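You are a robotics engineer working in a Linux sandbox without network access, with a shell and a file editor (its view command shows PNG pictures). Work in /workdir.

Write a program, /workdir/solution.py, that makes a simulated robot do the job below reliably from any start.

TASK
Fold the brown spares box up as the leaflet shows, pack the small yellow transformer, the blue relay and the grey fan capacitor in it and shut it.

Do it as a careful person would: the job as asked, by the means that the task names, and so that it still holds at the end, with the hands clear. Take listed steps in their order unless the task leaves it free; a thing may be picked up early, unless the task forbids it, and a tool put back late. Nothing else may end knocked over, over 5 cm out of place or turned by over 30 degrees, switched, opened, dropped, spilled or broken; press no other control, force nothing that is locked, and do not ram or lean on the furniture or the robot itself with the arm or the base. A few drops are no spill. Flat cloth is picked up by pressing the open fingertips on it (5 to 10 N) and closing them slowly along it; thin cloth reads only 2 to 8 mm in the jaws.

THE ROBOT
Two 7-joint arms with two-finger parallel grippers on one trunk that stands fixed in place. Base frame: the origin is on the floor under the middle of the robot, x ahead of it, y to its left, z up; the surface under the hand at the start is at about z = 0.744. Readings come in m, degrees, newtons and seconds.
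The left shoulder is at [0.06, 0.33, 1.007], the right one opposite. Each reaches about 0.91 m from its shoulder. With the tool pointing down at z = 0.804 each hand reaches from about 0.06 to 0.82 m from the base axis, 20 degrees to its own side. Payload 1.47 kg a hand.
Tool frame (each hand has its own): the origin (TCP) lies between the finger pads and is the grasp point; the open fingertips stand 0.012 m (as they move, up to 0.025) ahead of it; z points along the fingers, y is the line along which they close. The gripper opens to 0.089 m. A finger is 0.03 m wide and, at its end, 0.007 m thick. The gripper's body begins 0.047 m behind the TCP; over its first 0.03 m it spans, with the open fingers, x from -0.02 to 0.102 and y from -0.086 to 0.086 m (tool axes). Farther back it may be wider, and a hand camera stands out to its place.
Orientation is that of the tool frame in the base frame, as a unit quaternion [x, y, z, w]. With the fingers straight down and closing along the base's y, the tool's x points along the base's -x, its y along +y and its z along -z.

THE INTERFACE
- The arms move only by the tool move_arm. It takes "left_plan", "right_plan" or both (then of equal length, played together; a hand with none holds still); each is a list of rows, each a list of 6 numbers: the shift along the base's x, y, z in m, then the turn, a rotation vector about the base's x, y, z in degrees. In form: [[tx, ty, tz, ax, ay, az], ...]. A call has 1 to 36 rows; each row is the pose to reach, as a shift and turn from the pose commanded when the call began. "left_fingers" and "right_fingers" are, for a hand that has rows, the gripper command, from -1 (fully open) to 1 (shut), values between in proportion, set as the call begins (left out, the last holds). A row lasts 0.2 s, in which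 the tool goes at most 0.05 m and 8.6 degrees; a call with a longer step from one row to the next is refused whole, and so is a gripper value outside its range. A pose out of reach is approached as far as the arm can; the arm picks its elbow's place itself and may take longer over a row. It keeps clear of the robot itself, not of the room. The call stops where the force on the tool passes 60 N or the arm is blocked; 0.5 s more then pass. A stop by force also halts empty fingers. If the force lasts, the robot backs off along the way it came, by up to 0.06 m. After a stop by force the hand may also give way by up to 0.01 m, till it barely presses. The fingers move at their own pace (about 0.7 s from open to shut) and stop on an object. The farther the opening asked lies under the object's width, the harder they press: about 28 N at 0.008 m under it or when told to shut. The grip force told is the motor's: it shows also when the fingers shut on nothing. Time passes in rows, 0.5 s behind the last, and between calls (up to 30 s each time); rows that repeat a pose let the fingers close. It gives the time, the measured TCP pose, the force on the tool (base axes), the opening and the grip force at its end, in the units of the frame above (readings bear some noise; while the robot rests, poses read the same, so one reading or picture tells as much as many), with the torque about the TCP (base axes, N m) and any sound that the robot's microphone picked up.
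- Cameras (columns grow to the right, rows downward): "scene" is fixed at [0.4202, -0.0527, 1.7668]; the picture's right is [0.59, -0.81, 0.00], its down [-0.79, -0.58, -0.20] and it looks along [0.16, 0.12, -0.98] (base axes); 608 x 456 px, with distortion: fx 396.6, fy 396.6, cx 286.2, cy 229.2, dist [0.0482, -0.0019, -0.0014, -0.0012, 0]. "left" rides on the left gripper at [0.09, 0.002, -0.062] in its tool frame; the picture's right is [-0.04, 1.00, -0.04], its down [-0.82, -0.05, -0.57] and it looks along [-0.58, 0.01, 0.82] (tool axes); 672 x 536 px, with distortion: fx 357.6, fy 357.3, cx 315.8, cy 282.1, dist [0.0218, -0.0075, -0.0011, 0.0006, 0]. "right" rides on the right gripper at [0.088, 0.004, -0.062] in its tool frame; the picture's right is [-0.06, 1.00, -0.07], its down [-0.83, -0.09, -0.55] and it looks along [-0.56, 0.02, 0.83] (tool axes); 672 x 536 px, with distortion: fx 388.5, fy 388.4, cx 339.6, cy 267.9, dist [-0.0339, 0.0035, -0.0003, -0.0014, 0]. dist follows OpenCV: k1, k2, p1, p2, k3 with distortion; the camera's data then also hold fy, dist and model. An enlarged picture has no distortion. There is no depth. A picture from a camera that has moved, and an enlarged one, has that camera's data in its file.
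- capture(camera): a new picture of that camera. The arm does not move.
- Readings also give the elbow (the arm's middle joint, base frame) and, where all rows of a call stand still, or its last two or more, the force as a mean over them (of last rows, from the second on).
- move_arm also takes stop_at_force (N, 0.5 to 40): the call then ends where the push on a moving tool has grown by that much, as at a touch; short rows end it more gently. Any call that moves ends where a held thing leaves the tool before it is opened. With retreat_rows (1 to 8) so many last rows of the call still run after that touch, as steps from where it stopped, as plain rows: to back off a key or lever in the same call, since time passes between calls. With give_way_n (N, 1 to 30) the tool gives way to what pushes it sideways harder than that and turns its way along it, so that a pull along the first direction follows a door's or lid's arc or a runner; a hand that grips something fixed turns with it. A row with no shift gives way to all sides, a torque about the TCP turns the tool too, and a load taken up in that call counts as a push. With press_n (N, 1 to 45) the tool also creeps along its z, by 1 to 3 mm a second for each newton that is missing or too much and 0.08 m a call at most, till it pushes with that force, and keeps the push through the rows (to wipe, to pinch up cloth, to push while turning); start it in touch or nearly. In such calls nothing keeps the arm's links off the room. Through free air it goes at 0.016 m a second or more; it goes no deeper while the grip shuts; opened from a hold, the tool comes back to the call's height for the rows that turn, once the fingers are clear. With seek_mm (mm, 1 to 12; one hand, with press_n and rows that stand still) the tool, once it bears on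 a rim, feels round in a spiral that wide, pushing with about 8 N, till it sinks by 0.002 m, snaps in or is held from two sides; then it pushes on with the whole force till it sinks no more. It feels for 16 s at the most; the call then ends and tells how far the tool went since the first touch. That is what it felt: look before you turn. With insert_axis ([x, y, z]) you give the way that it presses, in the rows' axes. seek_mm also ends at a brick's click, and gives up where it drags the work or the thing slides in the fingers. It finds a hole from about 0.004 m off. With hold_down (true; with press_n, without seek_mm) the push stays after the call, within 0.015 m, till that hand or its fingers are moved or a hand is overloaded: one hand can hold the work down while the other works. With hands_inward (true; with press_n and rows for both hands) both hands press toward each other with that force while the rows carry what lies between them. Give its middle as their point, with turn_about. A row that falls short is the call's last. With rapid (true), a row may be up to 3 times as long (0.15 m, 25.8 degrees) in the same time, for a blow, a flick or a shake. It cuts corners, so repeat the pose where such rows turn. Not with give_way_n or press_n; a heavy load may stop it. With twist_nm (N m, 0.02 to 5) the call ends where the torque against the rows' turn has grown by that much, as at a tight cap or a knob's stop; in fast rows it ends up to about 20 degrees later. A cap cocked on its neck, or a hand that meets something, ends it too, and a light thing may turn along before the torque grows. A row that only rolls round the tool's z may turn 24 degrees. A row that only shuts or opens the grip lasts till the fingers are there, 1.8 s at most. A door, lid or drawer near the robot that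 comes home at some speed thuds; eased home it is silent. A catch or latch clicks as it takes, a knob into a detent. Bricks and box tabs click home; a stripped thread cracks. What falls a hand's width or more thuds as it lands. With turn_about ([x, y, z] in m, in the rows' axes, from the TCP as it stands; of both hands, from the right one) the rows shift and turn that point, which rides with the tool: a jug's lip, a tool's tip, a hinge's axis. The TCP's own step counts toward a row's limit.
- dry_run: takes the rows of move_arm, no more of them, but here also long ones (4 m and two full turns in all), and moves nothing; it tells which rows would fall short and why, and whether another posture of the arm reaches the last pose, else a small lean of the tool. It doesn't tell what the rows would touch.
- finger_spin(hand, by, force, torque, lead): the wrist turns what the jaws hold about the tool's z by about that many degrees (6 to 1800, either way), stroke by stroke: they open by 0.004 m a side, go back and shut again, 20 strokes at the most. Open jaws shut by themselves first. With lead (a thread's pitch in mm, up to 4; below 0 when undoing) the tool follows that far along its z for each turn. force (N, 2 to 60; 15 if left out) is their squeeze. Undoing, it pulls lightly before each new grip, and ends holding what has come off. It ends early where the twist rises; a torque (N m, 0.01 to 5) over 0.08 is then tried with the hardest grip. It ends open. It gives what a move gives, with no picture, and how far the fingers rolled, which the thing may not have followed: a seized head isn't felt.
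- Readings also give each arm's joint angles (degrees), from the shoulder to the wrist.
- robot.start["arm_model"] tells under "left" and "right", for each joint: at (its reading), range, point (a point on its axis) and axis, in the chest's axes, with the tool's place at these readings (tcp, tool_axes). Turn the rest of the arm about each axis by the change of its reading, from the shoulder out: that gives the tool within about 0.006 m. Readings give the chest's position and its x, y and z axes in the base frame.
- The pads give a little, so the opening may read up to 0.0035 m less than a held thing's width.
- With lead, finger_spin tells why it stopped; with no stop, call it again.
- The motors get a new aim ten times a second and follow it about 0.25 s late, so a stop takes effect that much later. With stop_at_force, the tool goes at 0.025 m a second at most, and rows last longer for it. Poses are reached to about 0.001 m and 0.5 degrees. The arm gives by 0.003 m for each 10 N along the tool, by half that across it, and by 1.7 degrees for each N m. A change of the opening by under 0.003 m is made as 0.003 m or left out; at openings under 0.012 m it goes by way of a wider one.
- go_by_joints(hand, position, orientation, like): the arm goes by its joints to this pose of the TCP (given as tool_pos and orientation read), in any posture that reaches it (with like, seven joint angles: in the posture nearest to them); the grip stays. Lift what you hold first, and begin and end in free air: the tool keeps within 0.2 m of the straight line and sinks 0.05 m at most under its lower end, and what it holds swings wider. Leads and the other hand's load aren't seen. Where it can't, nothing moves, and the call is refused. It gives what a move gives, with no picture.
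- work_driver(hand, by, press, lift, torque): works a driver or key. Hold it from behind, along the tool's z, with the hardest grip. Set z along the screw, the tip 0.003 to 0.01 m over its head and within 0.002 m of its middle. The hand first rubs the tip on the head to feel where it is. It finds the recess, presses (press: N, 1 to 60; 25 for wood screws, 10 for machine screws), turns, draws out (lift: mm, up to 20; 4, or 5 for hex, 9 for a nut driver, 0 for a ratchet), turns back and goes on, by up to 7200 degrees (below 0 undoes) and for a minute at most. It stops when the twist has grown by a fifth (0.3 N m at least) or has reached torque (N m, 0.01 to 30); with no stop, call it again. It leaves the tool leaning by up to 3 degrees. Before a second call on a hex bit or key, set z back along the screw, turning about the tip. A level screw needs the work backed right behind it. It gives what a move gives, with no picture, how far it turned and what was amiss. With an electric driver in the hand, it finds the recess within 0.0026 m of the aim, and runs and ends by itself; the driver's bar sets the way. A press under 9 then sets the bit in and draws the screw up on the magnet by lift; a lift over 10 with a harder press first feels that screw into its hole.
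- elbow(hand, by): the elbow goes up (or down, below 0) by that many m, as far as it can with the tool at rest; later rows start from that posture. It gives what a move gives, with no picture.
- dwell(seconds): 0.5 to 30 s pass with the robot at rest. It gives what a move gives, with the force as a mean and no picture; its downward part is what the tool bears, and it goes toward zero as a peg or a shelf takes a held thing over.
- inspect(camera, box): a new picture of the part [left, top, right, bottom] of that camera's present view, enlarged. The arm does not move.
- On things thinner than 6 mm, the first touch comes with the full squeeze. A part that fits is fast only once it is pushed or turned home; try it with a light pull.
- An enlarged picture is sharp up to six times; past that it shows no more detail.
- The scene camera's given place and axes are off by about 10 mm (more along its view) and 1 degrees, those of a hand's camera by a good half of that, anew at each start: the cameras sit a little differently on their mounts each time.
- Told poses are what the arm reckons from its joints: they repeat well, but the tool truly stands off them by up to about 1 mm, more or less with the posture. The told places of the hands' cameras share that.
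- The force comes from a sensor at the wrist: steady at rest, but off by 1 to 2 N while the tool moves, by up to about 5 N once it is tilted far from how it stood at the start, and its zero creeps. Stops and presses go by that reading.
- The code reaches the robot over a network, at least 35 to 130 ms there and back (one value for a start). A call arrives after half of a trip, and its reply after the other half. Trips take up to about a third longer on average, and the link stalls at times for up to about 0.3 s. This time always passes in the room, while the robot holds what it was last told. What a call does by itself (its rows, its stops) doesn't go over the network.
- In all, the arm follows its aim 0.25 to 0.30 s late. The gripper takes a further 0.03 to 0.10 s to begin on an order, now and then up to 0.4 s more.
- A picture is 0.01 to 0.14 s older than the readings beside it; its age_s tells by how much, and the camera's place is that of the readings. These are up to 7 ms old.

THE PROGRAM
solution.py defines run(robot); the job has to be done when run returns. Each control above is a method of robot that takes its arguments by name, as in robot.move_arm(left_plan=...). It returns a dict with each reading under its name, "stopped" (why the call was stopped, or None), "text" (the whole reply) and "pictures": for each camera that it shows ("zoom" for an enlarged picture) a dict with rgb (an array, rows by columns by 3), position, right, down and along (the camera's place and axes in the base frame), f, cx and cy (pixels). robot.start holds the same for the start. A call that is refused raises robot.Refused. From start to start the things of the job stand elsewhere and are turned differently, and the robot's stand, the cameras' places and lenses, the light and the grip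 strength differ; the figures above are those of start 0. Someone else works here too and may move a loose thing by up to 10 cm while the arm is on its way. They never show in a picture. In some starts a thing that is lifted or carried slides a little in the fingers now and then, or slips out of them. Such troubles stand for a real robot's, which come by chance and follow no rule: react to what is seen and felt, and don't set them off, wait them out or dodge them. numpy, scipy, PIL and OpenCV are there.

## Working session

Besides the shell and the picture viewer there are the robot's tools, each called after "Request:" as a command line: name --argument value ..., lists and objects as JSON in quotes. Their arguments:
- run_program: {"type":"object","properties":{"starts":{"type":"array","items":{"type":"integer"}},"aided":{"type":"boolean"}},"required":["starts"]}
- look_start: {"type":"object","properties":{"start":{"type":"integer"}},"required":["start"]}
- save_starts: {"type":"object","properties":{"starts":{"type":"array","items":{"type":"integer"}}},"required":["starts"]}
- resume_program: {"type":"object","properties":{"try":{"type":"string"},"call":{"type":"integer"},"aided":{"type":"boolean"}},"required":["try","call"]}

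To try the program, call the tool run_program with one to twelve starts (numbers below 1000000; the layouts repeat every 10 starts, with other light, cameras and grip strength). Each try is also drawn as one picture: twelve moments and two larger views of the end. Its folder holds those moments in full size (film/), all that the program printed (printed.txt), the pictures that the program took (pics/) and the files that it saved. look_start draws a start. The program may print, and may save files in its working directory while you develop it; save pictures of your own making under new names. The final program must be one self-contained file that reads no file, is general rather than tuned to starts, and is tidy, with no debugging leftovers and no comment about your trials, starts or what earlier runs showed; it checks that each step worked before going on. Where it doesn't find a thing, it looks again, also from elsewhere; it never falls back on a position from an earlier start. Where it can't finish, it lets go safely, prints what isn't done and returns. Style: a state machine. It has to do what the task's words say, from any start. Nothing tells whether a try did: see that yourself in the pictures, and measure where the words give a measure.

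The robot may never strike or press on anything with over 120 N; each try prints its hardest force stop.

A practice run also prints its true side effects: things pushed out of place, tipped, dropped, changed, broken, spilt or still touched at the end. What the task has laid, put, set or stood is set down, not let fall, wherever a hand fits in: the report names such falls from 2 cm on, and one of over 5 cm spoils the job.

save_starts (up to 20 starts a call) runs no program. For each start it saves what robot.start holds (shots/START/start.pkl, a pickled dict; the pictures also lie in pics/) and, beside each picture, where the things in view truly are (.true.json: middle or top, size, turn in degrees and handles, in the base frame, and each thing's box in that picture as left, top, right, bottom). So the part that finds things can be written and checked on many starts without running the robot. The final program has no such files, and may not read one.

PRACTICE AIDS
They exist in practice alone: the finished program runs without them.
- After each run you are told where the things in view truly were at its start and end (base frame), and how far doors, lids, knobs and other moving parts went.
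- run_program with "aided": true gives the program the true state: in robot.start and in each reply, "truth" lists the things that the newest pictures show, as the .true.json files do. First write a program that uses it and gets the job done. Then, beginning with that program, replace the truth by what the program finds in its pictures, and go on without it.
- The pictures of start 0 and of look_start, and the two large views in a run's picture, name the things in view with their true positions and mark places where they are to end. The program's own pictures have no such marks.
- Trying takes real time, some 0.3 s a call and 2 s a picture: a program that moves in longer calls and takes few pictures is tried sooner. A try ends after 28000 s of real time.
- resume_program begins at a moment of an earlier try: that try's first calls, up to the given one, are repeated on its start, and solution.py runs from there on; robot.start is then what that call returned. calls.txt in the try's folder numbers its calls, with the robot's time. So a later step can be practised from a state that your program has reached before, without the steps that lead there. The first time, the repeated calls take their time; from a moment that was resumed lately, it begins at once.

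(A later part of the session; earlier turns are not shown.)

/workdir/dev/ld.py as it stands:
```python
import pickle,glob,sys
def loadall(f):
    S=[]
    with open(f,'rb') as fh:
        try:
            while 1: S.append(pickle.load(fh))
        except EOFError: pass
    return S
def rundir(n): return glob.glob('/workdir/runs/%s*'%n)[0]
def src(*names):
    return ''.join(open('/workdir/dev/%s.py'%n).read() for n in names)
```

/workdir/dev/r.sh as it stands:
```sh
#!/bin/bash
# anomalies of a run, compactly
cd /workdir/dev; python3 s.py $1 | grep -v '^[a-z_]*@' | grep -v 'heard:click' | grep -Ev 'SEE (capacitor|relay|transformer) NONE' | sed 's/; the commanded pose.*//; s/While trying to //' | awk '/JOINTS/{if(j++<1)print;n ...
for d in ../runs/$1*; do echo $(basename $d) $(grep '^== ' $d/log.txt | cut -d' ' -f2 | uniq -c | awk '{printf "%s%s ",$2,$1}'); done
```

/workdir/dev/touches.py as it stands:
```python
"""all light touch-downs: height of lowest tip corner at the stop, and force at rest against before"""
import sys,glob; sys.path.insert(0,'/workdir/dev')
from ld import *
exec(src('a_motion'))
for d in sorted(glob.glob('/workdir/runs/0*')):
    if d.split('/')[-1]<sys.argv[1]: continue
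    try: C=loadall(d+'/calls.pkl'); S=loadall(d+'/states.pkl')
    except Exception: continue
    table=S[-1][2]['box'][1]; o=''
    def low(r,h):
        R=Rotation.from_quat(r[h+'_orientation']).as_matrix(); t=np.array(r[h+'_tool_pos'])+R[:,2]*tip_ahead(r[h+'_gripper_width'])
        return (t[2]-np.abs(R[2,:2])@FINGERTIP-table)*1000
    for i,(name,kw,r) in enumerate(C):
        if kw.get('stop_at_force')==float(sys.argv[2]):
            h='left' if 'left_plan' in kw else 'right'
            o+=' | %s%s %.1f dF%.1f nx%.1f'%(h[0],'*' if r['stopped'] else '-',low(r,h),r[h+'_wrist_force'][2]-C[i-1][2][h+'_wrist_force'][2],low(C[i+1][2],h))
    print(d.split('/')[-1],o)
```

Request:
run_program --starts '[23,24,25,26,27,28,29,30,31,32]' --aided true

```text
start 23: the program ran to its end; ended at 980 s after 469 calls; force stops 0; side effects: none; picture: runs/064_start23/film.png
truly, at the start (base frame, m): brown spares box middle [0.619, 0.263, 0.736], turned -31.0 degrees; small yellow transformer middle [0.651, -0.126, 0.746], turned 137.0 degrees; brown spares box inside top [0.619, 0.264, 0.738], turned -31.0 degrees; blue relay middle [0.805, -0.038, 0.746], turned 37.0 degrees; grey fan capacitor middle [0.724, -0.069, 0.745], turned -47.0 degrees; brown spares box left front ear middle [0.471, 0.233, 0.736], turned to -0.0 degrees (shut 90.0, open 0.0); brown spares box left side middle [0.524, 0.32, 0.736], turned to -0.0 degrees (shut 90.0, open 0.0); brown spares box front wall middle [0.566, 0.177, 0.736], turned to -0.0 degrees (shut 90.0, open 0.0); brown spares box left back ear middle [0.576, 0.406, 0.736], turned to 0.0 degrees (shut 90.0, open 0.0); brown spares box wall top middle [0.552, 0.153, 0.736], turned to -0.0 degrees (shut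 90.0, open 0.0); brown spares box inner wall middle [0.538, 0.13, 0.736], turned to 0.0 degrees (shut 90.0, open 0.0); brown spares box back wall middle [0.671, 0.349, 0.736], turned to -0.0 degrees (shut 90.0, open 0.0); brown spares box left lid wing middle [0.636, 0.485, 0.736], turned to 0.0 degrees (shut 90.0, open 0.0); brown spares box right front ear middle [0.66, 0.118, 0.736], turned to -0.0 degrees (shut 90.0, open 0.0); brown spares box right side middle [0.713, 0.205, 0.736], turned to 0.0 degrees (shut 90.0, open 0.0); brown spares box lid middle [0.72, 0.431, 0.736], turned to 0.0 degrees (shut 90.0, open 0.0)
truly, at the end (base frame, m): brown spares box middle [0.603, 0.011, 0.736], turned -1.0 degrees; brown spares box inside top [0.603, 0.012, 0.738], turned -1.0 degrees; brown spares box wall top middle [0.602, -0.063, 0.785], turned to 86.1 degrees (shut 90.0, open 0.0); brown spares box front wall middle [0.602, -0.066, 0.761], turned to 89.4 degrees (shut 90.0, open 0.0); brown spares box lid flap middle [0.602, -0.055, 0.762], turned to 86.2 degrees (shut 90.0, open 0.0); brown spares box inner wall middle [0.602, -0.059, 0.761], turned to 93.0 degrees (shut 90.0, open 0.0); brown spares box lid middle [0.603, 0.018, 0.783], turned to 93.5 degrees (shut 90.0, open 0.0); brown spares box left lid wing middle [0.523, 0.016, 0.765], turned to 96.3 degrees (shut 90.0, open 0.0); brown spares box left side middle [0.516, 0.012, 0.761], turned to 90.2 degrees (shut 90.0, open 0.0); brown spares box back wall middle [0.604, 0.088, 0.761], turned to 87.5 degrees (shut 90.0, open 0.0); brown spares box right lid wing middle [0.683, 0.014, 0.765], turned to 96.3 degrees (shut 90.0, open 0.0); brown spares box right side middle [0.689, 0.009, 0.761],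 turned to 91.5 degrees (shut 90.0, open 0.0)
truly, parts that move: brown spares box left front ear turns from 90 (shut) to 0 (open) degrees: -0 at the start, -72.4 to 151.3 on the way, 89.6 at the end; brown spares box left side turns from 90 (shut) to 0 (open) degrees: -0 at the start, -0 to 159.6 on the way, 90.2 at the end; brown spares box front wall turns from 90 (shut) to 0 (open) degrees: -0 at the start, -1.9 to 90.6 on the way, 89.4 at the end; brown spares box left back ear turns from 90 (shut) to 0 (open) degrees: 0 at the start, -74.4 to 157.6 on the way, 89.4 at the end; brown spares box wall top turns from 90 (shut) to 0 (open) degrees: -0 at the start, -0 to 98.4 on the way, 86.1 at the end; brown spares box inner wall turns from 90 (shut) to 0 (open) degrees: 0 at the start, 0 to 109 on the way, 93 at the end; brown spares box back wall turns from 90 (shut) to 0 (open) degrees: -0 at the start, -1.1 to 90.6 on the way, 87.5 at the end; brown spares box left lid wing turns from 90 (shut) to 0 (open) degrees: 0 at the start, 0 to 165.7 on the way, 96.3 at the end

start 24: the program ran to its end; ended at 979 s after 506 calls; force stops 0; side effects: none; picture: runs/064_start24/film.png
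truly, at the start (base frame, m): brown spares box middle [0.596, 0.092, 0.748], turned -48.0 degrees; small yellow transformer middle [0.779, -0.122, 0.757], turned -68.0 degrees; brown spares box inside top [0.597, 0.093, 0.749], turned -48.0 degrees; blue relay middle [0.617, -0.178, 0.757], turned 161.0 degrees; grey fan capacitor middle [0.707, -0.16, 0.756], turned -54.0 degrees; brown spares box left front ear middle [0.446, 0.106, 0.748], turned to -0.0 degrees (shut 90.0, open 0.0); brown spares box left side middle [0.522, 0.174, 0.748], turned to 0.0 degrees (shut 90.0, open 0.0); brown spares box front wall middle [0.521, 0.025, 0.748], turned to -0.0 degrees (shut 90.0, open 0.0); brown spares box wall top middle [0.5, 0.006, 0.748], turned to -0.0 degrees (shut 90.0, open 0.0); brown spares box inner wall middle [0.48, -0.011, 0.748], turned to -0.0 degrees (shut 90.0, open 0.0); brown spares box right front ear middle [0.593, -0.059, 0.748], turned to -0.0 degrees (shut 90.0, open 0.0); brown spares box left back ear middle [0.597, 0.241, 0.748], turned to 0.0 degrees (shut 90.0, open 0.0); brown spares box back wall middle [0.671, 0.159, 0.748], turned to -0.0 degrees (shut 90.0, open 0.0); brown spares box right side middle [0.669, 0.009, 0.748], turned to 0.0 degrees (shut 90.0, open 0.0); brown spares box left lid wing middle [0.678, 0.299, 0.748], turned to 0.0 degrees (shut 90.0, open 0.0); brown spares box lid middle [0.742, 0.222, 0.748], turned to 0.0 degrees (shut 90.0, open 0.0)
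truly, at the end (base frame, m): brown spares box inside top [0.572, 0.011, 0.749], turned 0.0 degrees; brown spares box wall top middle [0.571, -0.064, 0.796], turned to 83.4 degrees (shut 90.0, open 0.0); brown spares box lid flap middle [0.571, -0.056, 0.776], turned to 87.1 degrees (shut 90.0, open 0.0); brown spares box front wall middle [0.571, -0.068, 0.772], turned to 89.4 degrees (shut 90.0, open 0.0); brown spares box inner wall middle [0.571, -0.061, 0.773], turned to 95.6 degrees (shut 90.0, open 0.0); brown spares box lid middle [0.572, 0.016, 0.795], turned to 92.6 degrees (shut 90.0, open 0.0); brown spares box left lid wing middle [0.492, 0.013, 0.777], turned to 96.0 degrees (shut 90.0, open 0.0); brown spares box left side middle [0.485, 0.009, 0.772], turned to 89.9 degrees (shut 90.0, open 0.0); brown spares box back wall middle [0.572, 0.087, 0.772], turned to 87.5 degrees (shut 90.0, open 0.0); brown spares box right lid wing middle [0.652, 0.013, 0.777], turned to 96.6 degrees (shut 90.0, open 0.0); brown spares box right side middle [0.658, 0.009, 0.772], turned to 91.4 degrees (shut 90.0, open 0.0); blue plug middle [0.528, 0.594, 0.752], turned 41.0 degrees
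truly, parts that move: brown spares box left front ear turns from 90 (shut) to 0 (open) degrees: -0 at the start, -73 to 154 on the way, 89.6 at the end; brown spares box left side turns from 90 (shut) to 0 (open) degrees: 0 at the start, 0 to 159.6 on the way, 89.9 at the end; brown spares box front wall turns from 90 (shut) to 0 (open) degrees: -0 at the start, -2.7 to 90.6 on the way, 89.4 at the end; brown spares box wall top turns from 90 (shut) to 0 (open) degrees: -0 at the start, -0 to 97.8 on the way, 83.4 at the end; brown spares box inner wall turns from 90 (shut) to 0 (open) degrees: -0 at the start, -0 to 109.2 on the way, 95.6 at the end; brown spares box right front ear turns from 90 (shut) to 0 (open) degrees: -0 at the start, -70 to 156.2 on the way, 89.6 at the end; brown spares box left back ear turns from 90 (shut) to 0 (open) degrees: 0 at the start, -74.4 to 158.5 on the way, 90.8 at the end; brown spares box back wall turns from 90 (shut) to 0 (open) degrees: -0 at the start, -1.1 to 90.6 on the way, 87.5 at the end

start 25: the program ran to its end; ended at 949 s after 482 calls; force stops 0; side effects: none; picture: runs/064_start25/film.png
truly, at the start (base frame, m): brown spares box middle [0.636, 0.211, 0.751], turned 0.0 degrees; small yellow transformer middle [0.638, -0.077, 0.761], turned 160.0 degrees; brown spares box inside top [0.636, 0.213, 0.752], turned 0.0 degrees; blue relay middle [0.732, -0.167, 0.76], turned -8.0 degrees; grey fan capacitor middle [0.728, -0.025, 0.76], turned 74.0 degrees; brown spares box left side middle [0.525, 0.212, 0.751], turned to 0.0 degrees (shut 90.0, open 0.0); brown spares box left front ear middle [0.525, 0.109, 0.751], turned to -0.0 degrees (shut 90.0, open 0.0); brown spares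 box left back ear middle [0.526, 0.312, 0.751], turned to 0.0 degrees (shut 90.0, open 0.0); brown spares box front wall middle [0.636, 0.11, 0.751], turned to -0.0 degrees (shut 90.0, open 0.0); brown spares box left lid wing middle [0.537, 0.411, 0.751], turned to 0.0 degrees (shut 90.0, open 0.0); brown spares box wall top middle [0.636, 0.083, 0.751], turned to -0.0 degrees (shut 90.0, open 0.0); brown spares box back wall middle [0.637, 0.312, 0.751], turned to -0.0 degrees (shut 90.0, open 0.0); brown spares box inner wall middle [0.635, 0.056, 0.751], turned to 0.0 degrees (shut 90.0, open 0.0); brown spares box lid middle [0.637, 0.407, 0.751], turned to 0.0 degrees (shut 90.0, open 0.0)
truly, at the end (base frame, m): brown spares box middle [0.567, -0.006, 0.751], turned 0.0 degrees; brown spares box inside top [0.567, -0.004, 0.752], turned 0.0 degrees; brown spares box wall top middle [0.567, -0.079, 0.799], turned to 86.2 degrees (shut 90.0, open 0.0); brown spares box lid flap middle [0.567, -0.071, 0.778], turned to 86.6 degrees (shut 90.0, open 0.0); brown spares box front wall middle [0.567, -0.083, 0.775], turned to 89.4 degrees (shut 90.0, open 0.0); brown spares box inner wall middle [0.567, -0.076, 0.776], turned to 93.0 degrees (shut 90.0, open 0.0); brown spares box lid middle [0.567, 0.001, 0.798], turned to 93.1 degrees (shut 90.0, open 0.0); brown spares box left lid wing middle [0.487, -0.002, 0.78], turned to 95.7 degrees (shut 90.0, open 0.0); brown spares box left side middle [0.48, -0.006, 0.775], turned to 90.0 degrees (shut 90.0, open 0.0); brown spares box back wall middle [0.567, 0.072, 0.775], turned to 87.4 degrees (shut 90.0, open 0.0); brown spares box right lid wing middle [0.647, -0.002, 0.78], turned to 95.0 degrees (shut 90.0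, open 0.0); brown spares box right side middle [0.653, -0.006, 0.775], turned to 91.5 degrees (shut 90.0, open 0.0)
truly, parts that move: brown spares box left side turns from 90 (shut) to 0 (open) degrees: 0 at the start, 0 to 159.5 on the way, 90 at the end; brown spares box left front ear turns from 90 (shut) to 0 (open) degrees: -0 at the start, -71.1 to 155.5 on the way, 89.6 at the end; brown spares box left back ear turns from 90 (shut) to 0 (open) degrees: 0 at the start, -74.2 to 157.3 on the way, 89.4 at the end; brown spares box front wall turns from 90 (shut) to 0 (open) degrees: -0 at the start, -1.9 to 90.5 on the way, 89.4 at the end; brown spares box left lid wing turns from 90 (shut) to 0 (open) degrees: 0 at the start, -0.3 to 164.3 on the way, 95.7 at the end; brown spares box wall top turns from 90 (shut) to 0 (open) degrees: -0 at the start, -0 to 98 on the way, 86.2 at the end; brown spares box back wall turns from 90 (shut) to 0 (open) degrees: -0 at the start, -1 to 90.5 on the way, 87.4 at the end; brown spares box inner wall turns from 90 (shut) to 0 (open) degrees: 0 at the start, 0 to 105.6 on the way, 93 at the end

start 26: the program ran to its end; ended at 1039 s after 525 calls; force stops 0; side effects: none; picture: runs/064_start26/film.png
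truly, at the start (base frame, m): brown spares box middle [0.575, 0.323, 0.733], turned 13.0 degrees; small yellow transformer middle [0.492, 0.037, 0.743], turned 130.0 degrees; brown spares box inside top [0.574, 0.325, 0.735], turned 13.0 degrees; blue relay middle [0.709, -0.012, 0.742], turned -70.0 degrees; grey fan capacitor middle [0.503, 0.106, 0.741], turned -33.0 degrees; brown spares box left back ear middle [0.445, 0.396, 0.733], turned to 0.0 degrees (shut 90.0, open 0.0); brown spares box left side middle [0.467, 0.299, 0.733], turned to 0.0 degrees (shut 90.0, open 0.0); brown spares box left lid wing middle [0.433, 0.495, 0.733], turned to 0.0 degrees (shut 90.0, open 0.0); brown spares box back wall middle [0.552, 0.421, 0.733], turned to -0.0 degrees (shut 90.0, open 0.0); brown spares box left front ear middle [0.489, 0.199, 0.733], turned to -0.0 degrees (shut 90.0, open 0.0); brown spares box lid middle [0.531, 0.514, 0.733], turned to 0.0 degrees (shut 90.0, open 0.0); brown spares box inner wall middle [0.609, 0.172, 0.733], turned to 0.0 degrees (shut 90.0, open 0.0); brown spares box wall top middle [0.603, 0.198, 0.733], turned to -0.0 degrees (shut 90.0, open 0.0); brown spares box front wall middle [0.597, 0.225, 0.733], turned to -0.0 degrees (shut 90.0, open 0.0); brown spares box lid flap middle [0.511, 0.603, 0.733], turned to 0.0 degrees (shut 90.0, open 0.0); brown spares box right back ear middle [0.66, 0.445, 0.733], turned to 0.0 degrees (shut 90.0, open 0.0)
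truly, at the end (base frame, m): brown spares box inside top [0.533, 0.02, 0.735], turned 0.0 degrees; brown spares box wall top middle [0.532, -0.055, 0.782], turned to 83.4 degrees (shut 90.0, open 0.0); brown spares box lid flap middle [0.532, -0.047, 0.76], turned to 86.6 degrees (shut 90.0, open 0.0); brown spares box front wall middle [0.532, -0.059, 0.757], turned to 89.4 degrees (shut 90.0, open 0.0); brown spares box inner wall middle [0.532, -0.051, 0.758], turned to 95.7 degrees (shut 90.0, open 0.0); brown spares box lid middle [0.533, 0.025, 0.781], turned to 93.1 degrees (shut 90.0, open 0.0); brown spares box left lid wing middle [0.453, 0.023, 0.762], turned to 96.5 degrees (shut 90.0, open 0.0); brown spares box left side middle [0.446, 0.019, 0.757], turned to 90.2 degrees (shut 90.0, open 0.0); brown spares box back wall middle [0.533, 0.096, 0.757], turned to 87.4 degrees (shut 90.0, open 0.0); brown spares box right lid wing middle [0.613, 0.022, 0.762], turned to 95.5 degrees (shut 90.0, open 0.0); brown spares box right side middle [0.618, 0.018, 0.757], turned to 91.4 degrees (shut 90.0, open 0.0); leaflet middle [0.862, 0.334, 0.864], turned -85.0 degrees
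truly, parts that move: brown spares box left back ear turns from 90 (shut) to 0 (open) degrees: 0 at the start, -74.1 to 160.3 on the way, 89.4 at the end; brown spares box left side turns from 90 (shut) to 0 (open) degrees: 0 at the start, 0 to 159.5 on the way, 90.2 at the end; brown spares box left lid wing turns from 90 (shut) to 0 (open) degrees: 0 at the start, 0 to 167.1 on the way, 96.5 at the end; brown spares box back wall turns from 90 (shut) to 0 (open) degrees: -0 at the start, -1.1 to 90.6 on the way, 87.4 at the end; brown spares box left front ear turns from 90 (shut) to 0 (open) degrees: -0 at the start, -72.7 to 155.5 on the way, 89.6 at the end; brown spares box lid turns from 90 (shut) to 0 (open) degrees: 0 at the start, -0.2 to 93.1 on the way, 93.1 at the end; brown spares box inner wall turns from 90 (shut) to 0 (open) degrees: 0 at the start, 0 to 108.5 on the way, 95.7 at the end; brown spares box wall top turns from 90 (shut) to 0 (open) degrees: -0 at the start, -0 to 98.6 on the way, 83.4 at the end

start 27: the program ran to its end; ended at 1042 s after 548 calls; force stops 0; side effects: none; picture: runs/064_start27/film.png
truly, at the start (base frame, m): brown spares box middle [0.643, 0.256, 0.75], turned -4.0 degrees; small yellow transformer middle [0.53, 0.068, 0.761], turned 124.0 degrees; brown spares box inside top [0.643, 0.258, 0.752], turned -4.0 degrees; blue relay middle [0.659, 0.057, 0.759], turned -10.0 degrees; grey fan capacitor middle [0.687, -0.109, 0.758], turned 80.0 degrees; brown spares box left front ear middle [0.525, 0.162, 0.75], turned to -0.0 degrees (shut 90.0, open 0.0); brown spares box left side middle [0.532, 0.264, 0.75], turned to 0.0 degrees (shut 90.0, open 0.0); brown spares box left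 back ear middle [0.54, 0.364, 0.75], turned to 0.0 degrees (shut 90.0, open 0.0); brown spares box front wall middle [0.635, 0.156, 0.75], turned to -0.0 degrees (shut 90.0, open 0.0); brown spares box wall top middle [0.633, 0.128, 0.75], turned to -0.0 degrees (shut 90.0, open 0.0); brown spares box inner wall middle [0.632, 0.102, 0.75], turned to 0.0 degrees (shut 90.0, open 0.0); brown spares box back wall middle [0.65, 0.357, 0.75], turned to -0.0 degrees (shut 90.0, open 0.0); brown spares box left lid wing middle [0.557, 0.462, 0.75], turned to 0.0 degrees (shut 90.0, open 0.0); brown spares box lid middle [0.657, 0.452, 0.75], turned to 0.0 degrees (shut 90.0, open 0.0); brown spares box right front ear middle [0.746, 0.146, 0.75], turned to -0.0 degrees (shut 90.0, open 0.0); brown spares box right side middle [0.753, 0.248, 0.75], turned to 0.0 degrees (shut 90.0, open 0.0)
truly, at the end (base frame, m): brown spares box middle [0.542, 0.012, 0.75], turned 0.0 degrees; brown spares box inside top [0.542, 0.014, 0.752], turned 0.0 degrees; brown spares box wall top middle [0.542, -0.061, 0.799], turned to 85.0 degrees (shut 90.0, open 0.0); brown spares box lid flap middle [0.542, -0.053, 0.778], turned to 86.7 degrees (shut 90.0, open 0.0); brown spares box front wall middle [0.542, -0.065, 0.774], turned to 89.4 degrees (shut 90.0, open 0.0); brown spares box inner wall middle [0.542, -0.057, 0.775], turned to 94.1 degrees (shut 90.0, open 0.0); brown spares box lid middle [0.542, 0.019, 0.798], turned to 93.0 degrees (shut 90.0, open 0.0); brown spares box left lid wing middle [0.461, 0.017, 0.78], turned to 95.4 degrees (shut 90.0, open 0.0); brown spares box left side middle [0.455, 0.013, 0.774], turned to 90.0 degrees (shut 90.0, open 0.0); brown spares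 box back wall middle [0.542, 0.09, 0.774], turned to 87.4 degrees (shut 90.0, open 0.0); brown spares box right lid wing middle [0.622, 0.016, 0.78], turned to 95.3 degrees (shut 90.0, open 0.0); brown spares box right side middle [0.628, 0.012, 0.774], turned to 91.5 degrees (shut 90.0, open 0.0); leaflet middle [0.931, 0.275, 0.881], turned -79.0 degrees
truly, parts that move: brown spares box left front ear turns from 90 (shut) to 0 (open) degrees: -0 at the start, -71.4 to 153.4 on the way, 89.6 at the end; brown spares box left side turns from 90 (shut) to 0 (open) degrees: 0 at the start, 0 to 159.8 on the way, 90 at the end; brown spares box left back ear turns from 90 (shut) to 0 (open) degrees: 0 at the start, -75.1 to 158.9 on the way, 89.4 at the end; brown spares box front wall turns from 90 (shut) to 0 (open) degrees: -0 at the start, -1.8 to 90.6 on the way, 89.4 at the end; brown spares box wall top turns from 90 (shut) to 0 (open) degrees: -0 at the start, -0 to 97.9 on the way, 85 at the end; brown spares box inner wall turns from 90 (shut) to 0 (open) degrees: 0 at the start, 0 to 109 on the way, 94.1 at the end; brown spares box back wall turns from 90 (shut) to 0 (open) degrees: -0 at the start, -1.1 to 90.6 on the way, 87.4 at the end; brown spares box left lid wing turns from 90 (shut) to 0 (open) degrees: 0 at the start, -0.3 to 164.3 on the way, 95.4 at the end

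start 28: the program ran to its end; ended at 950 s after 484 calls; force stops 0; side effects: none; picture: runs/064_start28/film.png
truly, at the start (base frame, m): brown spares box middle [0.573, 0.196, 0.742], turned -33.0 degrees; small yellow transformer middle [0.647, -0.034, 0.752], turned 178.0 degrees; brown spares box inside top [0.574, 0.197, 0.744], turned -33.0 degrees; blue relay middle [0.542, -0.064, 0.752], turned -163.0 degrees; grey fan capacitor middle [0.559, -0.249, 0.75], turned 83.0 degrees; brown spares box back wall middle [0.628, 0.281, 0.742], turned to -0.0 degrees (shut 90.0, open 0.0); brown spares box left back ear middle [0.534, 0.34, 0.742], turned to 0.0 degrees (shut 90.0, open 0.0); brown spares box left side middle [0.48, 0.256, 0.742], turned to 0.0 degrees (shut 90.0, open 0.0); brown spares box right back ear middle [0.72, 0.221, 0.742], turned to 0.0 degrees (shut 90.0, open 0.0); brown spares box lid middle [0.679, 0.361, 0.742], turned to 0.0 degrees (shut 90.0, open 0.0); brown spares box right side middle [0.667, 0.136, 0.742], turned to 0.0 degrees (shut 90.0, open 0.0); brown spares box front wall middle [0.519, 0.111, 0.742], turned to -0.0 degrees (shut 90.0, open 0.0); brown spares box left lid wing middle [0.596, 0.418, 0.742], turned to 0.0 degrees (shut 90.0, open 0.0); brown spares box right lid wing middle [0.765, 0.31, 0.742], turned to 0.0 degrees (shut 90.0, open 0.0); brown spares box wall top middle [0.504, 0.088, 0.742], turned to -0.0 degrees (shut 90.0, open 0.0); brown spares box left front ear middle [0.425, 0.169, 0.742], turned to -0.0 degrees (shut 90.0, open 0.0)
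truly, at the end (base frame, m): brown spares box middle [0.524, 0.01, 0.742], turned -1.0 degrees; brown spares box inside top [0.524, 0.012, 0.744], turned -1.0 degrees; brown spares box wall top middle [0.523, -0.063, 0.791], turned to 84.4 degrees (shut 90.0, open 0.0); brown spares box lid flap middle [0.523, -0.055, 0.769], turned to 86.3 degrees (shut 90.0, open 0.0); brown spares box front wall middle [0.523, -0.067, 0.767], turned to 89.4 degrees (shut 90.0, open 0.0); brown spares box inner wall middle [0.523, -0.06, 0.767], turned to 94.7 degrees (shut 90.0, open 0.0); brown spares box lid middle [0.524, 0.017, 0.789], turned to 93.4 degrees (shut 90.0, open 0.0); brown spares box left lid wing middle [0.444, 0.015, 0.771], turned to 97.3 degrees (shut 90.0, open 0.0); brown spares box left side middle [0.437, 0.011, 0.767], turned to 90.1 degrees (shut 90.0, open 0.0); brown spares box back wall middle [0.525, 0.088, 0.767], turned to 87.5 degrees (shut 90.0, open 0.0); brown spares box right lid wing middle [0.604, 0.014, 0.771], turned to 94.7 degrees (shut 90.0, open 0.0); brown spares box right side middle [0.61, 0.009, 0.767], turned to 91.5 degrees (shut 90.0, open 0.0)
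truly, parts that move: brown spares box back wall turns from 90 (shut) to 0 (open) degrees: -0 at the start, -1.1 to 90.5 on the way, 87.5 at the end; brown spares box left back ear turns from 90 (shut) to 0 (open) degrees: 0 at the start, -73.5 to 156.4 on the way, 89.4 at the end; brown spares box left side turns from 90 (shut) to 0 (open) degrees: 0 at the start, 0 to 159.3 on the way, 90.1 at the end; brown spares box right back ear turns from 90 (shut) to 0 (open) degrees: 0 at the start, -72 to 157.1 on the way, 89.5 at the end; brown spares box lid turns from 90 (shut) to 0 (open) degrees: 0 at the start, -0.9 to 93.4 on the way, 93.4 at the end; brown spares box right side turns from 90 (shut) to 0 (open) degrees: 0 at the start, 0 to 158.8 on the way, 91.5 at the end; brown spares box front wall turns from 90 (shut) to 0 (open) degrees: -0 at the start, -1.4 to 90.6 on the way, 89.4 at the end; brown spares box left lid wing turns from 90 (shut) to 0 (open) degrees: 0 at the start, -0.2 to 168 on the way, 97.3 at the end

start 29: the program ran to its end; ended at 952 s after 483 calls; force stops 0; side effects: none; picture: runs/064_start29/film.png
truly, at the start (base frame, m): brown spares box middle [0.629, 0.14, 0.744], turned -2.0 degrees; small yellow transformer middle [0.785, 0.085, 0.753], turned 30.0 degrees; brown spares box inside top [0.629, 0.141, 0.745], turned -2.0 degrees; blue relay middle [0.76, -0.1, 0.753], turned 154.0 degrees; grey fan capacitor middle [0.653, -0.187, 0.752], turned -82.0 degrees; brown spares box left back ear middle [0.522, 0.244, 0.744], turned to 0.0 degrees (shut 90.0, open 0.0); brown spares box left side middle [0.518, 0.144, 0.744], turned to -0.0 degrees (shut 90.0, open 0.0); brown spares box left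 front ear middle [0.514, 0.041, 0.744], turned to -0.0 degrees (shut 90.0, open 0.0); brown spares box left lid wing middle [0.536, 0.343, 0.744], turned to 0.0 degrees (shut 90.0, open 0.0); brown spares box inner wall middle [0.623, -0.015, 0.744], turned to 0.0 degrees (shut 90.0, open 0.0); brown spares box wall top middle [0.624, 0.012, 0.744], turned to -0.0 degrees (shut 90.0, open 0.0); brown spares box back wall middle [0.632, 0.24, 0.744], turned to -0.0 degrees (shut 90.0, open 0.0); brown spares box front wall middle [0.625, 0.039, 0.744], turned to -0.0 degrees (shut 90.0, open 0.0); brown spares box lid middle [0.636, 0.336, 0.744], turned to 0.0 degrees (shut 90.0, open 0.0)
truly, at the end (base frame, m): brown spares box middle [0.599, -0.009, 0.744], turned 0.0 degrees; brown spares box inside top [0.599, -0.007, 0.745], turned 0.0 degrees; brown spares box wall top middle [0.599, -0.083, 0.792], turned to 85.5 degrees (shut 90.0, open 0.0); brown spares box lid flap middle [0.599, -0.074, 0.77], turned to 86.3 degrees (shut 90.0, open 0.0); brown spares box front wall middle [0.599, -0.086, 0.768], turned to 89.4 degrees (shut 90.0, open 0.0); brown spares box inner wall middle [0.599, -0.079, 0.769], turned to 93.6 degrees (shut 90.0, open 0.0); brown spares box lid middle [0.599, -0.002, 0.791], turned to 93.3 degrees (shut 90.0, open 0.0); brown spares box left lid wing middle [0.519, -0.004, 0.773], turned to 94.5 degrees (shut 90.0, open 0.0); brown spares box left side middle [0.513, -0.008, 0.768], turned to 90.2 degrees (shut 90.0, open 0.0); brown spares box back wall middle [0.6, 0.069, 0.768], turned to 87.4 degrees (shut 90.0, open 0.0); brown spares box right lid wing middle [0.68, -0.005, 0.773], turned to 94.9 degrees (shut 90.0, open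 0.0); brown spares box right side middle [0.685, -0.01, 0.768], turned to 91.5 degrees (shut 90.0, open 0.0)
truly, parts that move: brown spares box left back ear turns from 90 (shut) to 0 (open) degrees: 0 at the start, -72.4 to 156.9 on the way, 89.4 at the end; brown spares box left side turns from 90 (shut) to 0 (open) degrees: -0 at the start, -0 to 159 on the way, 90.2 at the end; brown spares box left front ear turns from 90 (shut) to 0 (open) degrees: -0 at the start, -71.1 to 154.3 on the way, 89.6 at the end; brown spares box left lid wing turns from 90 (shut) to 0 (open) degrees: 0 at the start, -0.2 to 163.9 on the way, 94.5 at the end; brown spares box inner wall turns from 90 (shut) to 0 (open) degrees: 0 at the start, 0 to 108.8 on the way, 93.6 at the end; brown spares box wall top turns from 90 (shut) to 0 (open) degrees: -0 at the start, -0 to 97.9 on the way, 85.5 at the end; brown spares box back wall turns from 90 (shut) to 0 (open) degrees: -0 at the start, -1.1 to 90.5 on the way, 87.4 at the end; brown spares box front wall turns from 90 (shut) to 0 (open) degrees: -0 at the start, -1.8 to 90.6 on the way, 89.4 at the end

start 30: the program ran to its end; ended at 924 s after 479 calls; force stops 0; side effects: none; picture: runs/064_start30/film.png
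truly, at the start (base frame, m): brown spares box middle [0.628, 0.159, 0.745], turned 2.0 degrees; small yellow transformer middle [0.524, -0.102, 0.754], turned -86.0 degrees; brown spares box inside top [0.628, 0.161, 0.747], turned 2.0 degrees; blue relay middle [0.61, -0.086, 0.755], turned 155.0 degrees; grey fan capacitor middle [0.753, -0.02, 0.753], turned 65.0 degrees; brown spares box left front ear middle [0.521, 0.053, 0.745], turned to -0.0 degrees (shut 90.0, open 0.0); brown spares box left back ear middle [0.514, 0.255, 0.745], turned to 0.0 degrees (shut 90.0, open 0.0); brown spares box left side middle [0.517, 0.155, 0.745], turned to 0.0 degrees (shut 90.0, open 0.0); brown spares box inner wall middle [0.633, 0.004, 0.745], turned to 0.0 degrees (shut 90.0, open 0.0); brown spares box left lid wing middle [0.521, 0.354, 0.745], turned to 0.0 degrees (shut 90.0, open 0.0); brown spares box wall top middle [0.632, 0.031, 0.745], turned to -0.0 degrees (shut 90.0, open 0.0); brown spares box front wall middle [0.631, 0.058, 0.745], turned to -0.0 degrees (shut 90.0, open 0.0); brown spares box back wall middle [0.624, 0.26, 0.745], turned to -0.0 degrees (shut 90.0, open 0.0); brown spares box lid middle [0.621, 0.355, 0.745], turned to 0.0 degrees (shut 90.0, open 0.0); brown spares box lid flap middle [0.618, 0.446, 0.745], turned to 0.0 degrees (shut 90.0, open 0.0)
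truly, at the end (base frame, m): brown spares box middle [0.561, 0.0, 0.745], turned 0.0 degrees; brown spares box inside top [0.561, 0.002, 0.747], turned 0.0 degrees; brown spares box wall top middle [0.561, -0.074, 0.794], turned to 83.2 degrees (shut 90.0, open 0.0); brown spares box lid flap middle [0.561, -0.065, 0.773], turned to 86.8 degrees (shut 90.0, open 0.0); brown spares box front wall middle [0.561, -0.077, 0.769], turned to 89.4 degrees (shut 90.0, open 0.0); brown spares box inner wall middle [0.561, -0.07, 0.77], turned to 95.8 degrees (shut 90.0, open 0.0); brown spares box lid middle [0.561, 0.007, 0.793], turned to 92.8 degrees (shut 90.0, open 0.0); brown spares box left lid wing middle [0.481, 0.004, 0.775], turned to 95.6 degrees (shut 90.0, open 0.0); brown spares box left side middle [0.475, 0.0, 0.769], turned to 90.4 degrees (shut 90.0, open 0.0); brown spares box back wall middle [0.561, 0.078, 0.769], turned to 87.4 degrees (shut 90.0, open 0.0); brown spares box right lid wing middle [0.642, 0.004, 0.775], turned to 95.6 degrees (shut 90.0, open 0.0); brown spares box right side middle [0.647, 0.0, 0.769], turned to 90.7 degrees (shut 90.0, open 0.0); leaflet middle [0.939, 0.272, 0.876], turned -73.0 degrees
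truly, parts that move: brown spares box left front ear turns from 90 (shut) to 0 (open) degrees: -0 at the start, -72.4 to 154.5 on the way, 89.6 at the end; brown spares box left back ear turns from 90 (shut) to 0 (open) degrees: 0 at the start, -73.2 to 159.5 on the way, 89.4 at the end; brown spares box left side turns from 90 (shut) to 0 (open) degrees: 0 at the start, 0 to 159.3 on the way, 90.4 at the end; brown spares box inner wall turns from 90 (shut) to 0 (open) degrees: 0 at the start, 0 to 108.9 on the way, 95.8 at the end; brown spares box left lid wing turns from 90 (shut) to 0 (open) degrees: 0 at the start, -0.2 to 164.6 on the way, 95.6 at the end; brown spares box wall top turns from 90 (shut) to 0 (open) degrees: -0 at the start, -0 to 98 on the way, 83.2 at the end; brown spares box front wall turns from 90 (shut) to 0 (open) degrees: -0 at the start, -1.7 to 90.6 on the way, 89.4 at the end; brown spares box back wall turns from 90 (shut) to 0 (open) degrees: -0 at the start, -1 to 90.5 on the way, 87.4 at the end

start 31: the program ran to its end; ended at 1061 s after 561 calls; force stops 0; side effects: none; picture: runs/064_start31/film.png
truly, at the start (base frame, m): brown spares box middle [0.599, 0.141, 0.751], turned 17.0 degrees; small yellow transformer middle [0.513, -0.128, 0.762], turned -59.0 degrees; brown spares box inside top [0.598, 0.143, 0.752], turned 17.0 degrees; blue relay middle [0.691, -0.077, 0.76], turned -148.0 degrees; grey fan capacitor middle [0.635, -0.163, 0.76], turned 164.0 degrees; brown spares box left back ear middle [0.464, 0.204, 0.751], turned to 0.0 degrees (shut 90.0, open 0.0); brown spares box left side middle [0.493, 0.109, 0.751], turned to 0.0 degrees (shut 90.0, open 0.0); brown spares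 box left lid wing middle [0.445, 0.302, 0.751], turned to 0.0 degrees (shut 90.0, open 0.0); brown spares box left front ear middle [0.523, 0.011, 0.751], turned to -0.0 degrees (shut 90.0, open 0.0); brown spares box back wall middle [0.569, 0.237, 0.751], turned to -0.0 degrees (shut 90.0, open 0.0); brown spares box lid middle [0.541, 0.329, 0.751], turned to -0.0 degrees (shut 90.0, open 0.0); brown spares box front wall middle [0.629, 0.045, 0.751], turned to -0.0 degrees (shut 90.0, open 0.0); brown spares box inner wall middle [0.645, -0.007, 0.751], turned to -0.0 degrees (shut 90.0, open 0.0); brown spares box wall top middle [0.637, 0.019, 0.751], turned to -0.0 degrees (shut 90.0, open 0.0); brown spares box right back ear middle [0.675, 0.269, 0.751], turned to 0.0 degrees (shut 90.0, open 0.0); brown spares box right side middle [0.705, 0.174, 0.751], turned to 0.0 degrees (shut 90.0, open 0.0)
truly, at the end (base frame, m): brown spares box middle [0.563, -0.003, 0.751], turned 0.0 degrees; brown spares box inside top [0.563, -0.002, 0.752], turned 0.0 degrees; brown spares box wall top middle [0.563, -0.077, 0.799], turned to 85.6 degrees (shut 90.0, open 0.0); brown spares box lid flap middle [0.563, -0.069, 0.778], turned to 86.5 degrees (shut 90.0, open 0.0); brown spares box front wall middle [0.563, -0.08, 0.775], turned to 89.4 degrees (shut 90.0, open 0.0); brown spares box inner wall middle [0.563, -0.073, 0.776], turned to 93.5 degrees (shut 90.0, open 0.0); brown spares box lid middle [0.563, 0.004, 0.798], turned to 93.2 degrees (shut 90.0, open 0.0); brown spares box left lid wing middle [0.482, 0.001, 0.78], turned to 94.6 degrees (shut 90.0, open 0.0); brown spares box left side middle [0.476, -0.003, 0.775], turned to 90.1 degrees (shut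 90.0, open 0.0); brown spares box back wall middle [0.562, 0.074, 0.775], turned to 87.4 degrees (shut 90.0, open 0.0); brown spares box right lid wing middle [0.643, 0.001, 0.78], turned to 95.5 degrees (shut 90.0, open 0.0); brown spares box right side middle [0.648, -0.003, 0.775], turned to 91.4 degrees (shut 90.0, open 0.0)
truly, parts that move: brown spares box left back ear turns from 90 (shut) to 0 (open) degrees: 0 at the start, -74.1 to 157.7 on the way, 89.4 at the end; brown spares box left side turns from 90 (shut) to 0 (open) degrees: 0 at the start, 0 to 159.5 on the way, 90.1 at the end; brown spares box left lid wing turns from 90 (shut) to 0 (open) degrees: 0 at the start, 0 to 163.8 on the way, 94.6 at the end; brown spares box left front ear turns from 90 (shut) to 0 (open) degrees: -0 at the start, -71 to 154.9 on the way, 89.6 at the end; brown spares box back wall turns from 90 (shut) to 0 (open) degrees: -0 at the start, -1.1 to 90.5 on the way, 87.4 at the end; brown spares box lid turns from 90 (shut) to 0 (open) degrees: -0 at the start, -0.2 to 93.2 on the way, 93.2 at the end; brown spares box front wall turns from 90 (shut) to 0 (open) degrees: -0 at the start, -1.9 to 90.6 on the way, 89.4 at the end; brown spares box inner wall turns from 90 (shut) to 0 (open) degrees: -0 at the start, -0 to 109.2 on the way, 93.5 at the end

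start 32: the program ran to its end; ended at 1015 s after 517 calls; force stops 0; side effects: none; picture: runs/064_start32/film.png
truly, at the start (base frame, m): brown spares box middle [0.628, 0.176, 0.737], turned -23.0 degrees; small yellow transformer middle [0.787, 0.007, 0.747], turned 86.0 degrees; brown spares box inside top [0.629, 0.178, 0.738], turned -23.0 degrees; blue relay middle [0.537, -0.033, 0.746], turned -90.0 degrees; grey fan capacitor middle [0.654, -0.077, 0.745], turned 99.0 degrees; brown spares box left side middle [0.526, 0.22, 0.737], turned to 0.0 degrees (shut 90.0, open 0.0); brown spares box left back ear middle [0.566, 0.312, 0.737], turned to 0.0 degrees (shut 90.0, open 0.0); brown spares box left front ear middle [0.486, 0.125, 0.737], turned to -0.0 degrees (shut 90.0, open 0.0); brown spares box left lid wing middle [0.614, 0.399, 0.737], turned to 0.0 degrees (shut 90.0, open 0.0); brown spares box back wall middle [0.668, 0.269, 0.737], turned to -0.0 degrees (shut 90.0, open 0.0); brown spares box inner wall middle [0.567, 0.033, 0.737], turned to 0.0 degrees (shut 90.0, open 0.0); brown spares box front wall middle [0.589, 0.083, 0.737], turned to -0.0 degrees (shut 90.0, open 0.0); brown spares box right front ear middle [0.69, 0.038, 0.737], turned to -0.0 degrees (shut 90.0, open 0.0); brown spares box wall top middle [0.578, 0.058, 0.737], turned to -0.0 degrees (shut 90.0, open 0.0); brown spares box lid middle [0.705, 0.357, 0.737], turned to 0.0 degrees (shut 90.0, open 0.0); brown spares box right side middle [0.73, 0.133, 0.737], turned to 0.0 degrees (shut 90.0, open 0.0)
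truly, at the end (base frame, m): brown spares box middle [0.546, 0.012, 0.737], turned -1.0 degrees; brown spares box inside top [0.546, 0.014, 0.738], turned -1.0 degrees; brown spares box wall top middle [0.545, -0.061, 0.785], turned to 84.8 degrees (shut 90.0, open 0.0); brown spares box lid flap middle [0.545, -0.053, 0.763], turned to 86.4 degrees (shut 90.0, open 0.0); brown spares box front wall middle [0.545, -0.064, 0.761], turned to 89.4 degrees (shut 90.0, open 0.0); brown spares box inner wall middle [0.545, -0.057, 0.762], turned to 94.4 degrees (shut 90.0, open 0.0); brown spares box lid middle [0.547, 0.02, 0.784], turned to 93.2 degrees (shut 90.0, open 0.0); brown spares box left lid wing middle [0.467, 0.019, 0.766], turned to 96.2 degrees (shut 90.0, open 0.0); brown spares box left side middle [0.46, 0.015, 0.761], turned to 90.3 degrees (shut 90.0, open 0.0); brown spares box back wall middle [0.548, 0.09, 0.761], turned to 87.4 degrees (shut 90.0, open 0.0); brown spares box right lid wing middle [0.626, 0.015, 0.766], turned to 96.4 degrees (shut 90.0, open 0.0); brown spares box right side middle [0.632, 0.01, 0.761], turned to 91.5 degrees (shut 90.0, open 0.0)
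truly, parts that move: brown spares box left side turns from 90 (shut) to 0 (open) degrees: 0 at the start, 0 to 158.8 on the way, 90.3 at the end; brown spares box left back ear turns from 90 (shut) to 0 (open) degrees: 0 at the start, -71.6 to 157.2 on the way, 89.4 at the end; brown spares box left front ear turns from 90 (shut) to 0 (open) degrees: -0 at the start, -71.7 to 154 on the way, 89.6 at the end; brown spares box left lid wing turns from 90 (shut) to 0 (open) degrees: 0 at the start, -0.3 to 165.6 on the way, 96.2 at the end; brown spares box back wall turns from 90 (shut) to 0 (open) degrees: -0 at the start, -1.1 to 90.6 on the way, 87.4 at the end; brown spares box inner wall turns from 90 (shut) to 0 (open) degrees: 0 at the start, 0 to 109.5 on the way, 94.4 at the end; brown spares box front wall turns from 90 (shut) to 0 (open) degrees: -0 at the start, -1 to 90.6 on the way, 89.4 at the end; brown spares box right front ear turns from 90 (shut) to 0 (open) degrees: -0 at the start, -71.5 to 153.2 on the way, 89.6 at the end
```

```bash
cd /workdir; dev/r.sh 064
```

```text
##### 064_start23 469 979.4 s capture
    SEE track v2 (603 13 0.1) err 0.3 -0.5 1.1 agr 0.70 FL=50/55 !!
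END  
##### 064_start24 506 978.9 s capture
    PRINT set the parts aside: stopped in row 13 (right hand): the held thing left the tool
    PRINT set the parts aside: stopped in row 22 (right hand): the held thing left the tool
    355 ELBOWr0.93 NEAR2:cam/cam
END  
##### 064_start25 482 949.3 s capture
    SEE track v2 (541 73 -7.1) err 1.9 2.1 -0.1 agr 0.82 FW=89/90 IW=178/179 !!
    SEE transformer (507 -378 -7) size 38 36 19 err -0.7 5.3 0 !!
END  
##### 064_start26 525 1038.9 s capture
    SEE transformer (496 40 130) size 40 34 19 err -0.2 -5.6 0 !!
    PRINT fold the sides up: the fingers did not come down beside the card
    PRINT fold the sides up: the fingers did not come down beside the card
    PRINT fold the sides up: the fingers did not come down beside the card
    PRINT fold the sides up: the fingers did not come down beside the card
    SEE track v1 (488 92 8.2) err 1.4 3.0 0.2 agr 0.63 !!
    378 JOINTSr[  21   20   -5  153  125   87 -173]
END  
##### 064_start27 548 1041.8 s capture
    PRINT set the parts aside: the right hand met something on its way
    SEE transformer (538 65 123) size 41 34 19 err -7.3 -5.2 -1 !!
    PRINT set the parts aside: stopped in row 6 (right hand): the held thing left the tool
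    SEE transformer (538 64 122) size 40 34 19 err -7.5 -4.7 -2 !!
    198 JOINTSl[  29   27  -46  150   81   76 -172]
END  
##### 064_start28 484 950.4 s capture
    PRINT set the parts aside: the fingers did not close on the part
END  
##### 064_start29 483 951.8 s capture
END  
##### 064_start30 479 924.2 s capture
END  
##### 064_start31 561 1061.4 s capture
    PRINT set the parts aside: stopped in row 16 (right hand): the held thing left the tool
    PRINT pack the parts: stopped in row 10 (right hand): the held thing left the tool
END  
##### 064_start32 517 1015.1 s capture
    SEE calibrate v6 (628 176 -23.3) err -2.6 1.5 -0.3 agr 0.95 !!
    PRINT pack the parts: stopped in row 18 (right hand): the held thing left the tool
    PRINT pack the parts: the fingers did not close on the part
END  
064_start23 survey1 clear4 sides5 ears3 front_wall2 roll5 back_wall2 wings2 flap2 pack4 shut2 END1
064_start24 survey1 clear6 sides5 ears3 front_wall2 roll5 back_wall2 wings2 flap2 pack4 shut2 END1
064_start25 survey1 clear4 sides5 ears3 front_wall2 roll5 back_wall2 wings2 flap2 pack4 shut2 END1
064_start26 survey1 clear4 sides9 ears3 front_wall2 roll5 back_wall2 wings2 flap2 pack4 shut2 END1
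064_start27 survey1 clear6 sides7 ears3 front_wall2 roll5 back_wall2 wings2 flap2 pack4 shut2 END1
064_start28 survey1 clear5 sides5 ears3 front_wall2 roll5 back_wall2 wings2 flap2 pack4 shut2 END1
064_start29 survey1 clear4 sides5 ears3 front_wall2 roll5 back_wall2 wings2 flap2 pack4 shut2 END1
064_start30 survey1 clear4 sides5 ears3 front_wall2 roll5 back_wall2 wings2 flap2 pack4 shut2 END1
064_start31 survey1 clear5 sides7 ears3 front_wall2 roll5 back_wall2 wings2 flap2 pack5 shut2 END1
064_start32 survey1 clear4 sides5 ears3 front_wall2 roll5 back_wall2 wings2 flap2 pack6 shut2 END1
```

```bash
cd /workdir; cp dev/d_job.py tmp/d_job_064.py; cp dev/a_motion.py tmp/a_motion_064.py; python3 dev/touches.py 064 3.5 | sed 's/ dF[-0-9.]*//g' | python3 -c "
import sys
for l in sys.stdin:
    p=l.strip().split(' | '); print(p[0][4:],' |'.join(x for x in p[1:] if float(x.split()[1])<5))"; grep -n "" runs/064_start26/log.txt | sed -n '/== sides/,/== ears/p' | grep -E "==|SEE|PRINT|box\(" | cut -d: -f2- | cut -c1-110 | head -30
```

```text
start23  l* 3.0 nx3.0 |l* 3.0 nx82.0 |l* -0.6 nx-0.6 |l* -0.6 nx-0.4 |r* 1.1 nx1.1 |r* 1.1 nx1.1 |l* 2.8 nx2.8 |l* 2.8 nx2.5
start24  l* 3.0 nx3.0 |l* 3.0 nx83.4 |r* -0.1 nx-0.0 |r* -0.0 nx69.1 |l* 0.1 nx0.1 |l* 0.1 nx0.1 |r* -0.1 nx-0.1 |r* -0.1 nx-0.1 |l* 3.1 nx3.1 |l* 3.1 nx3.0
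start25  l* 3.0 nx3.0 |l* 3.0 nx82.7 |l* -0.0 nx0.0 |l* 0.0 nx0.2 |r* -0.5 nx-0.5 |r* -0.5 nx-0.5 |l* 3.0 nx3.0 |l* 3.0 nx2.9
start26  l* 3.0 nx3.0 |l* 3.0 nx82.0 |l* -0.1 nx-0.1 |l* -0.1 nx-0.0 |r* 3.7 nx3.5 |r* 3.5 nx68.5 |r* 3.2 nx3.0 |r* 3.0 nx67.9 |r* 2.5 nx2.4 |r* 2.4 nx67.8 |r* 2.3 nx2.0 |r* 2.0 nx66.6 |r* 1.7 nx1.2 |r* 1.2 nx1.1 |r* 1.1 nx1.6 |l* 3.1 nx3.1 |l* 3.1 nx3.0
start27  l* 3.0 nx3.0 |l* 3.0 nx83.3 |r* 4.8 nx4.8 |r* 4.8 nx6.1 |r* -0.1 nx-0.2 |r* -0.2 nx69.3 |l* 0.3 nx0.3 |l* 0.3 nx0.4 |r* -0.0 nx-0.0 |r* -0.0 nx-0.1 |l* 3.2 nx3.0 |l* 3.0 nx3.1 |l* 3.1 nx3.0 |l- -9.3 nx-4.2 |r* 2.8 nx2.9 |r* 2.9 nx2.8 |r* -0.0 nx-0.0 |r* -0.0 nx-0.1 |l* 3.0 nx3.0 |l* 3.0 nx2.9
start28  l* 2.9 nx3.0 |l* 3.0 nx82.4 |l* 0.0 nx0.0 |l* 0.0 nx-0.0 |r* -0.2 nx-0.2 |r* -0.2 nx-0.2 |l* 2.8 nx2.8 |l* 2.8 nx2.9
start29  l* 3.0 nx3.0 |l* 3.0 nx83.6 |l* -0.2 nx-0.1 |l* -0.1 nx-0.1 |l* -0.1 nx-0.2 |r* 0.8 nx0.8 |r* 0.8 nx0.6 |l* 2.9 nx2.9 |l* 2.9 nx2.7
start30  l* 2.9 nx2.9 |l* 2.9 nx81.9 |l* -0.0 nx-0.0 |l* -0.0 nx0.2 |r* -1.6 nx-1.6 |r* -1.6 nx-1.6 |l* 3.1 nx3.1 |l* 3.1 nx3.1
start31  l* 3.0 nx3.0 |l* 3.0 nx82.6 |r* 0.2 nx0.2 |r* 0.2 nx70.1 |l* -0.3 nx-0.3 |l* -0.3 nx-0.1 |r* 0.0 nx0.0 |r* 0.0 nx0.0 |l* 2.8 nx2.7 |l* 2.7 nx2.7 |l- -9.7 nx-4.5 |r* 3.3 nx3.3 |r* 3.3 nx3.0 |r* -0.1 nx-0.1 |r* -0.1 nx-0.1 |l* 2.9 nx2.9 |l* 2.9 nx2.7 |r* 0.1 nx0.1 |r* 0.1 nx70.2
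start32  l* 2.9 nx3.0 |l* 3.0 nx3.0 |l* 3.0 nx83.3 |l* -0.0 nx-0.1 |l* -0.1 nx-0.1 |l* -0.1 nx-0.1 |r* -0.5 nx-0.5 |r* -0.5 nx-0.4 |l* 2.9 nx2.9 |l* 2.9 nx2.9 |l* 2.9 nx2.8
== sides at call 87
SEE track v2 (576 324 13.1) err 0.5 1.1 0.1 agr 0.94 
99 moveL t176 box(599,-14,733)y11t0
== sides at call 101
SEE track v2 (599 -13 11.6) err 0.3 1.4 0.6 agr 0.94 
PRINT While trying to fold the sides up: the fingers did not come down beside the card
== sides at call 114
SEE track v2 (599 -13 11.5) err 0.2 1.2 0.5 agr 0.94 
PRINT While trying to fold the sides up: the fingers did not come down beside the card
== sides at call 124
SEE track v2 (599 -13 11.5) err 0.2 1.3 0.5 agr 0.95 
PRINT While trying to fold the sides up: the fingers did not come down beside the card
== sides at call 133
SEE track v2 (599 -13 11.5) err 0.2 1.3 0.5 agr 0.94 
PRINT While trying to fold the sides up: the fingers did not come down beside the card
== sides at call 142
SEE track v2 (599 -13 11.5) err 0.1 1.2 0.5 agr 0.94 
156 moveLR t280 RFE-2 box(409,75,733)y-72t0 Fl(-0.2,1.0,5.8)
157 moveLR t282 RFE-1 box(401,101,733)y-82t0 Fl(0.1,1.1,5.9)
== sides at call 160
SEE track v2 (402 102 -81.1) err 0.8 0.9 0.9 agr 0.86 
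169 moveR t301 box(402,102,733)y-82t0 Fr(-3.7,-4.2,13.3)
SEE track v1 (402 103 -80.9) err 0.5 0.7 1.1 agr 0.61 
172 moveL t312 LS151 LFE-39 LBE-39 BW-1 box(406,101,733)y-80t6 Fl(-5.5,13.1,21.9) Fr(-2.5,-5.1,17.5)
173 dwel t317 LS160 LFE-73 LBE-74 box(406,101,733)y-79t3 Fl(-1.3,5.3,15.3) Fr(-0.7,-3.0,13.7)
174 moveL t321 LS92 LFE-39 LBE-40 BW0 box(406,101,733)y-79t0 Fr(0.5,-3.3,16.0)
175 moveR t322 box(403,99,733)y-79t0
== sides at call 176
SEE track v2 (403 100 -78.6) err 0.2 1.2 0.4 agr 0.78 LS=91/92 LFE=-39/-39 LBE=-39/-40 
183 moveL t336 box(404,99,733)y-79t0 Fl(-4.0,2.6,13.5)
```

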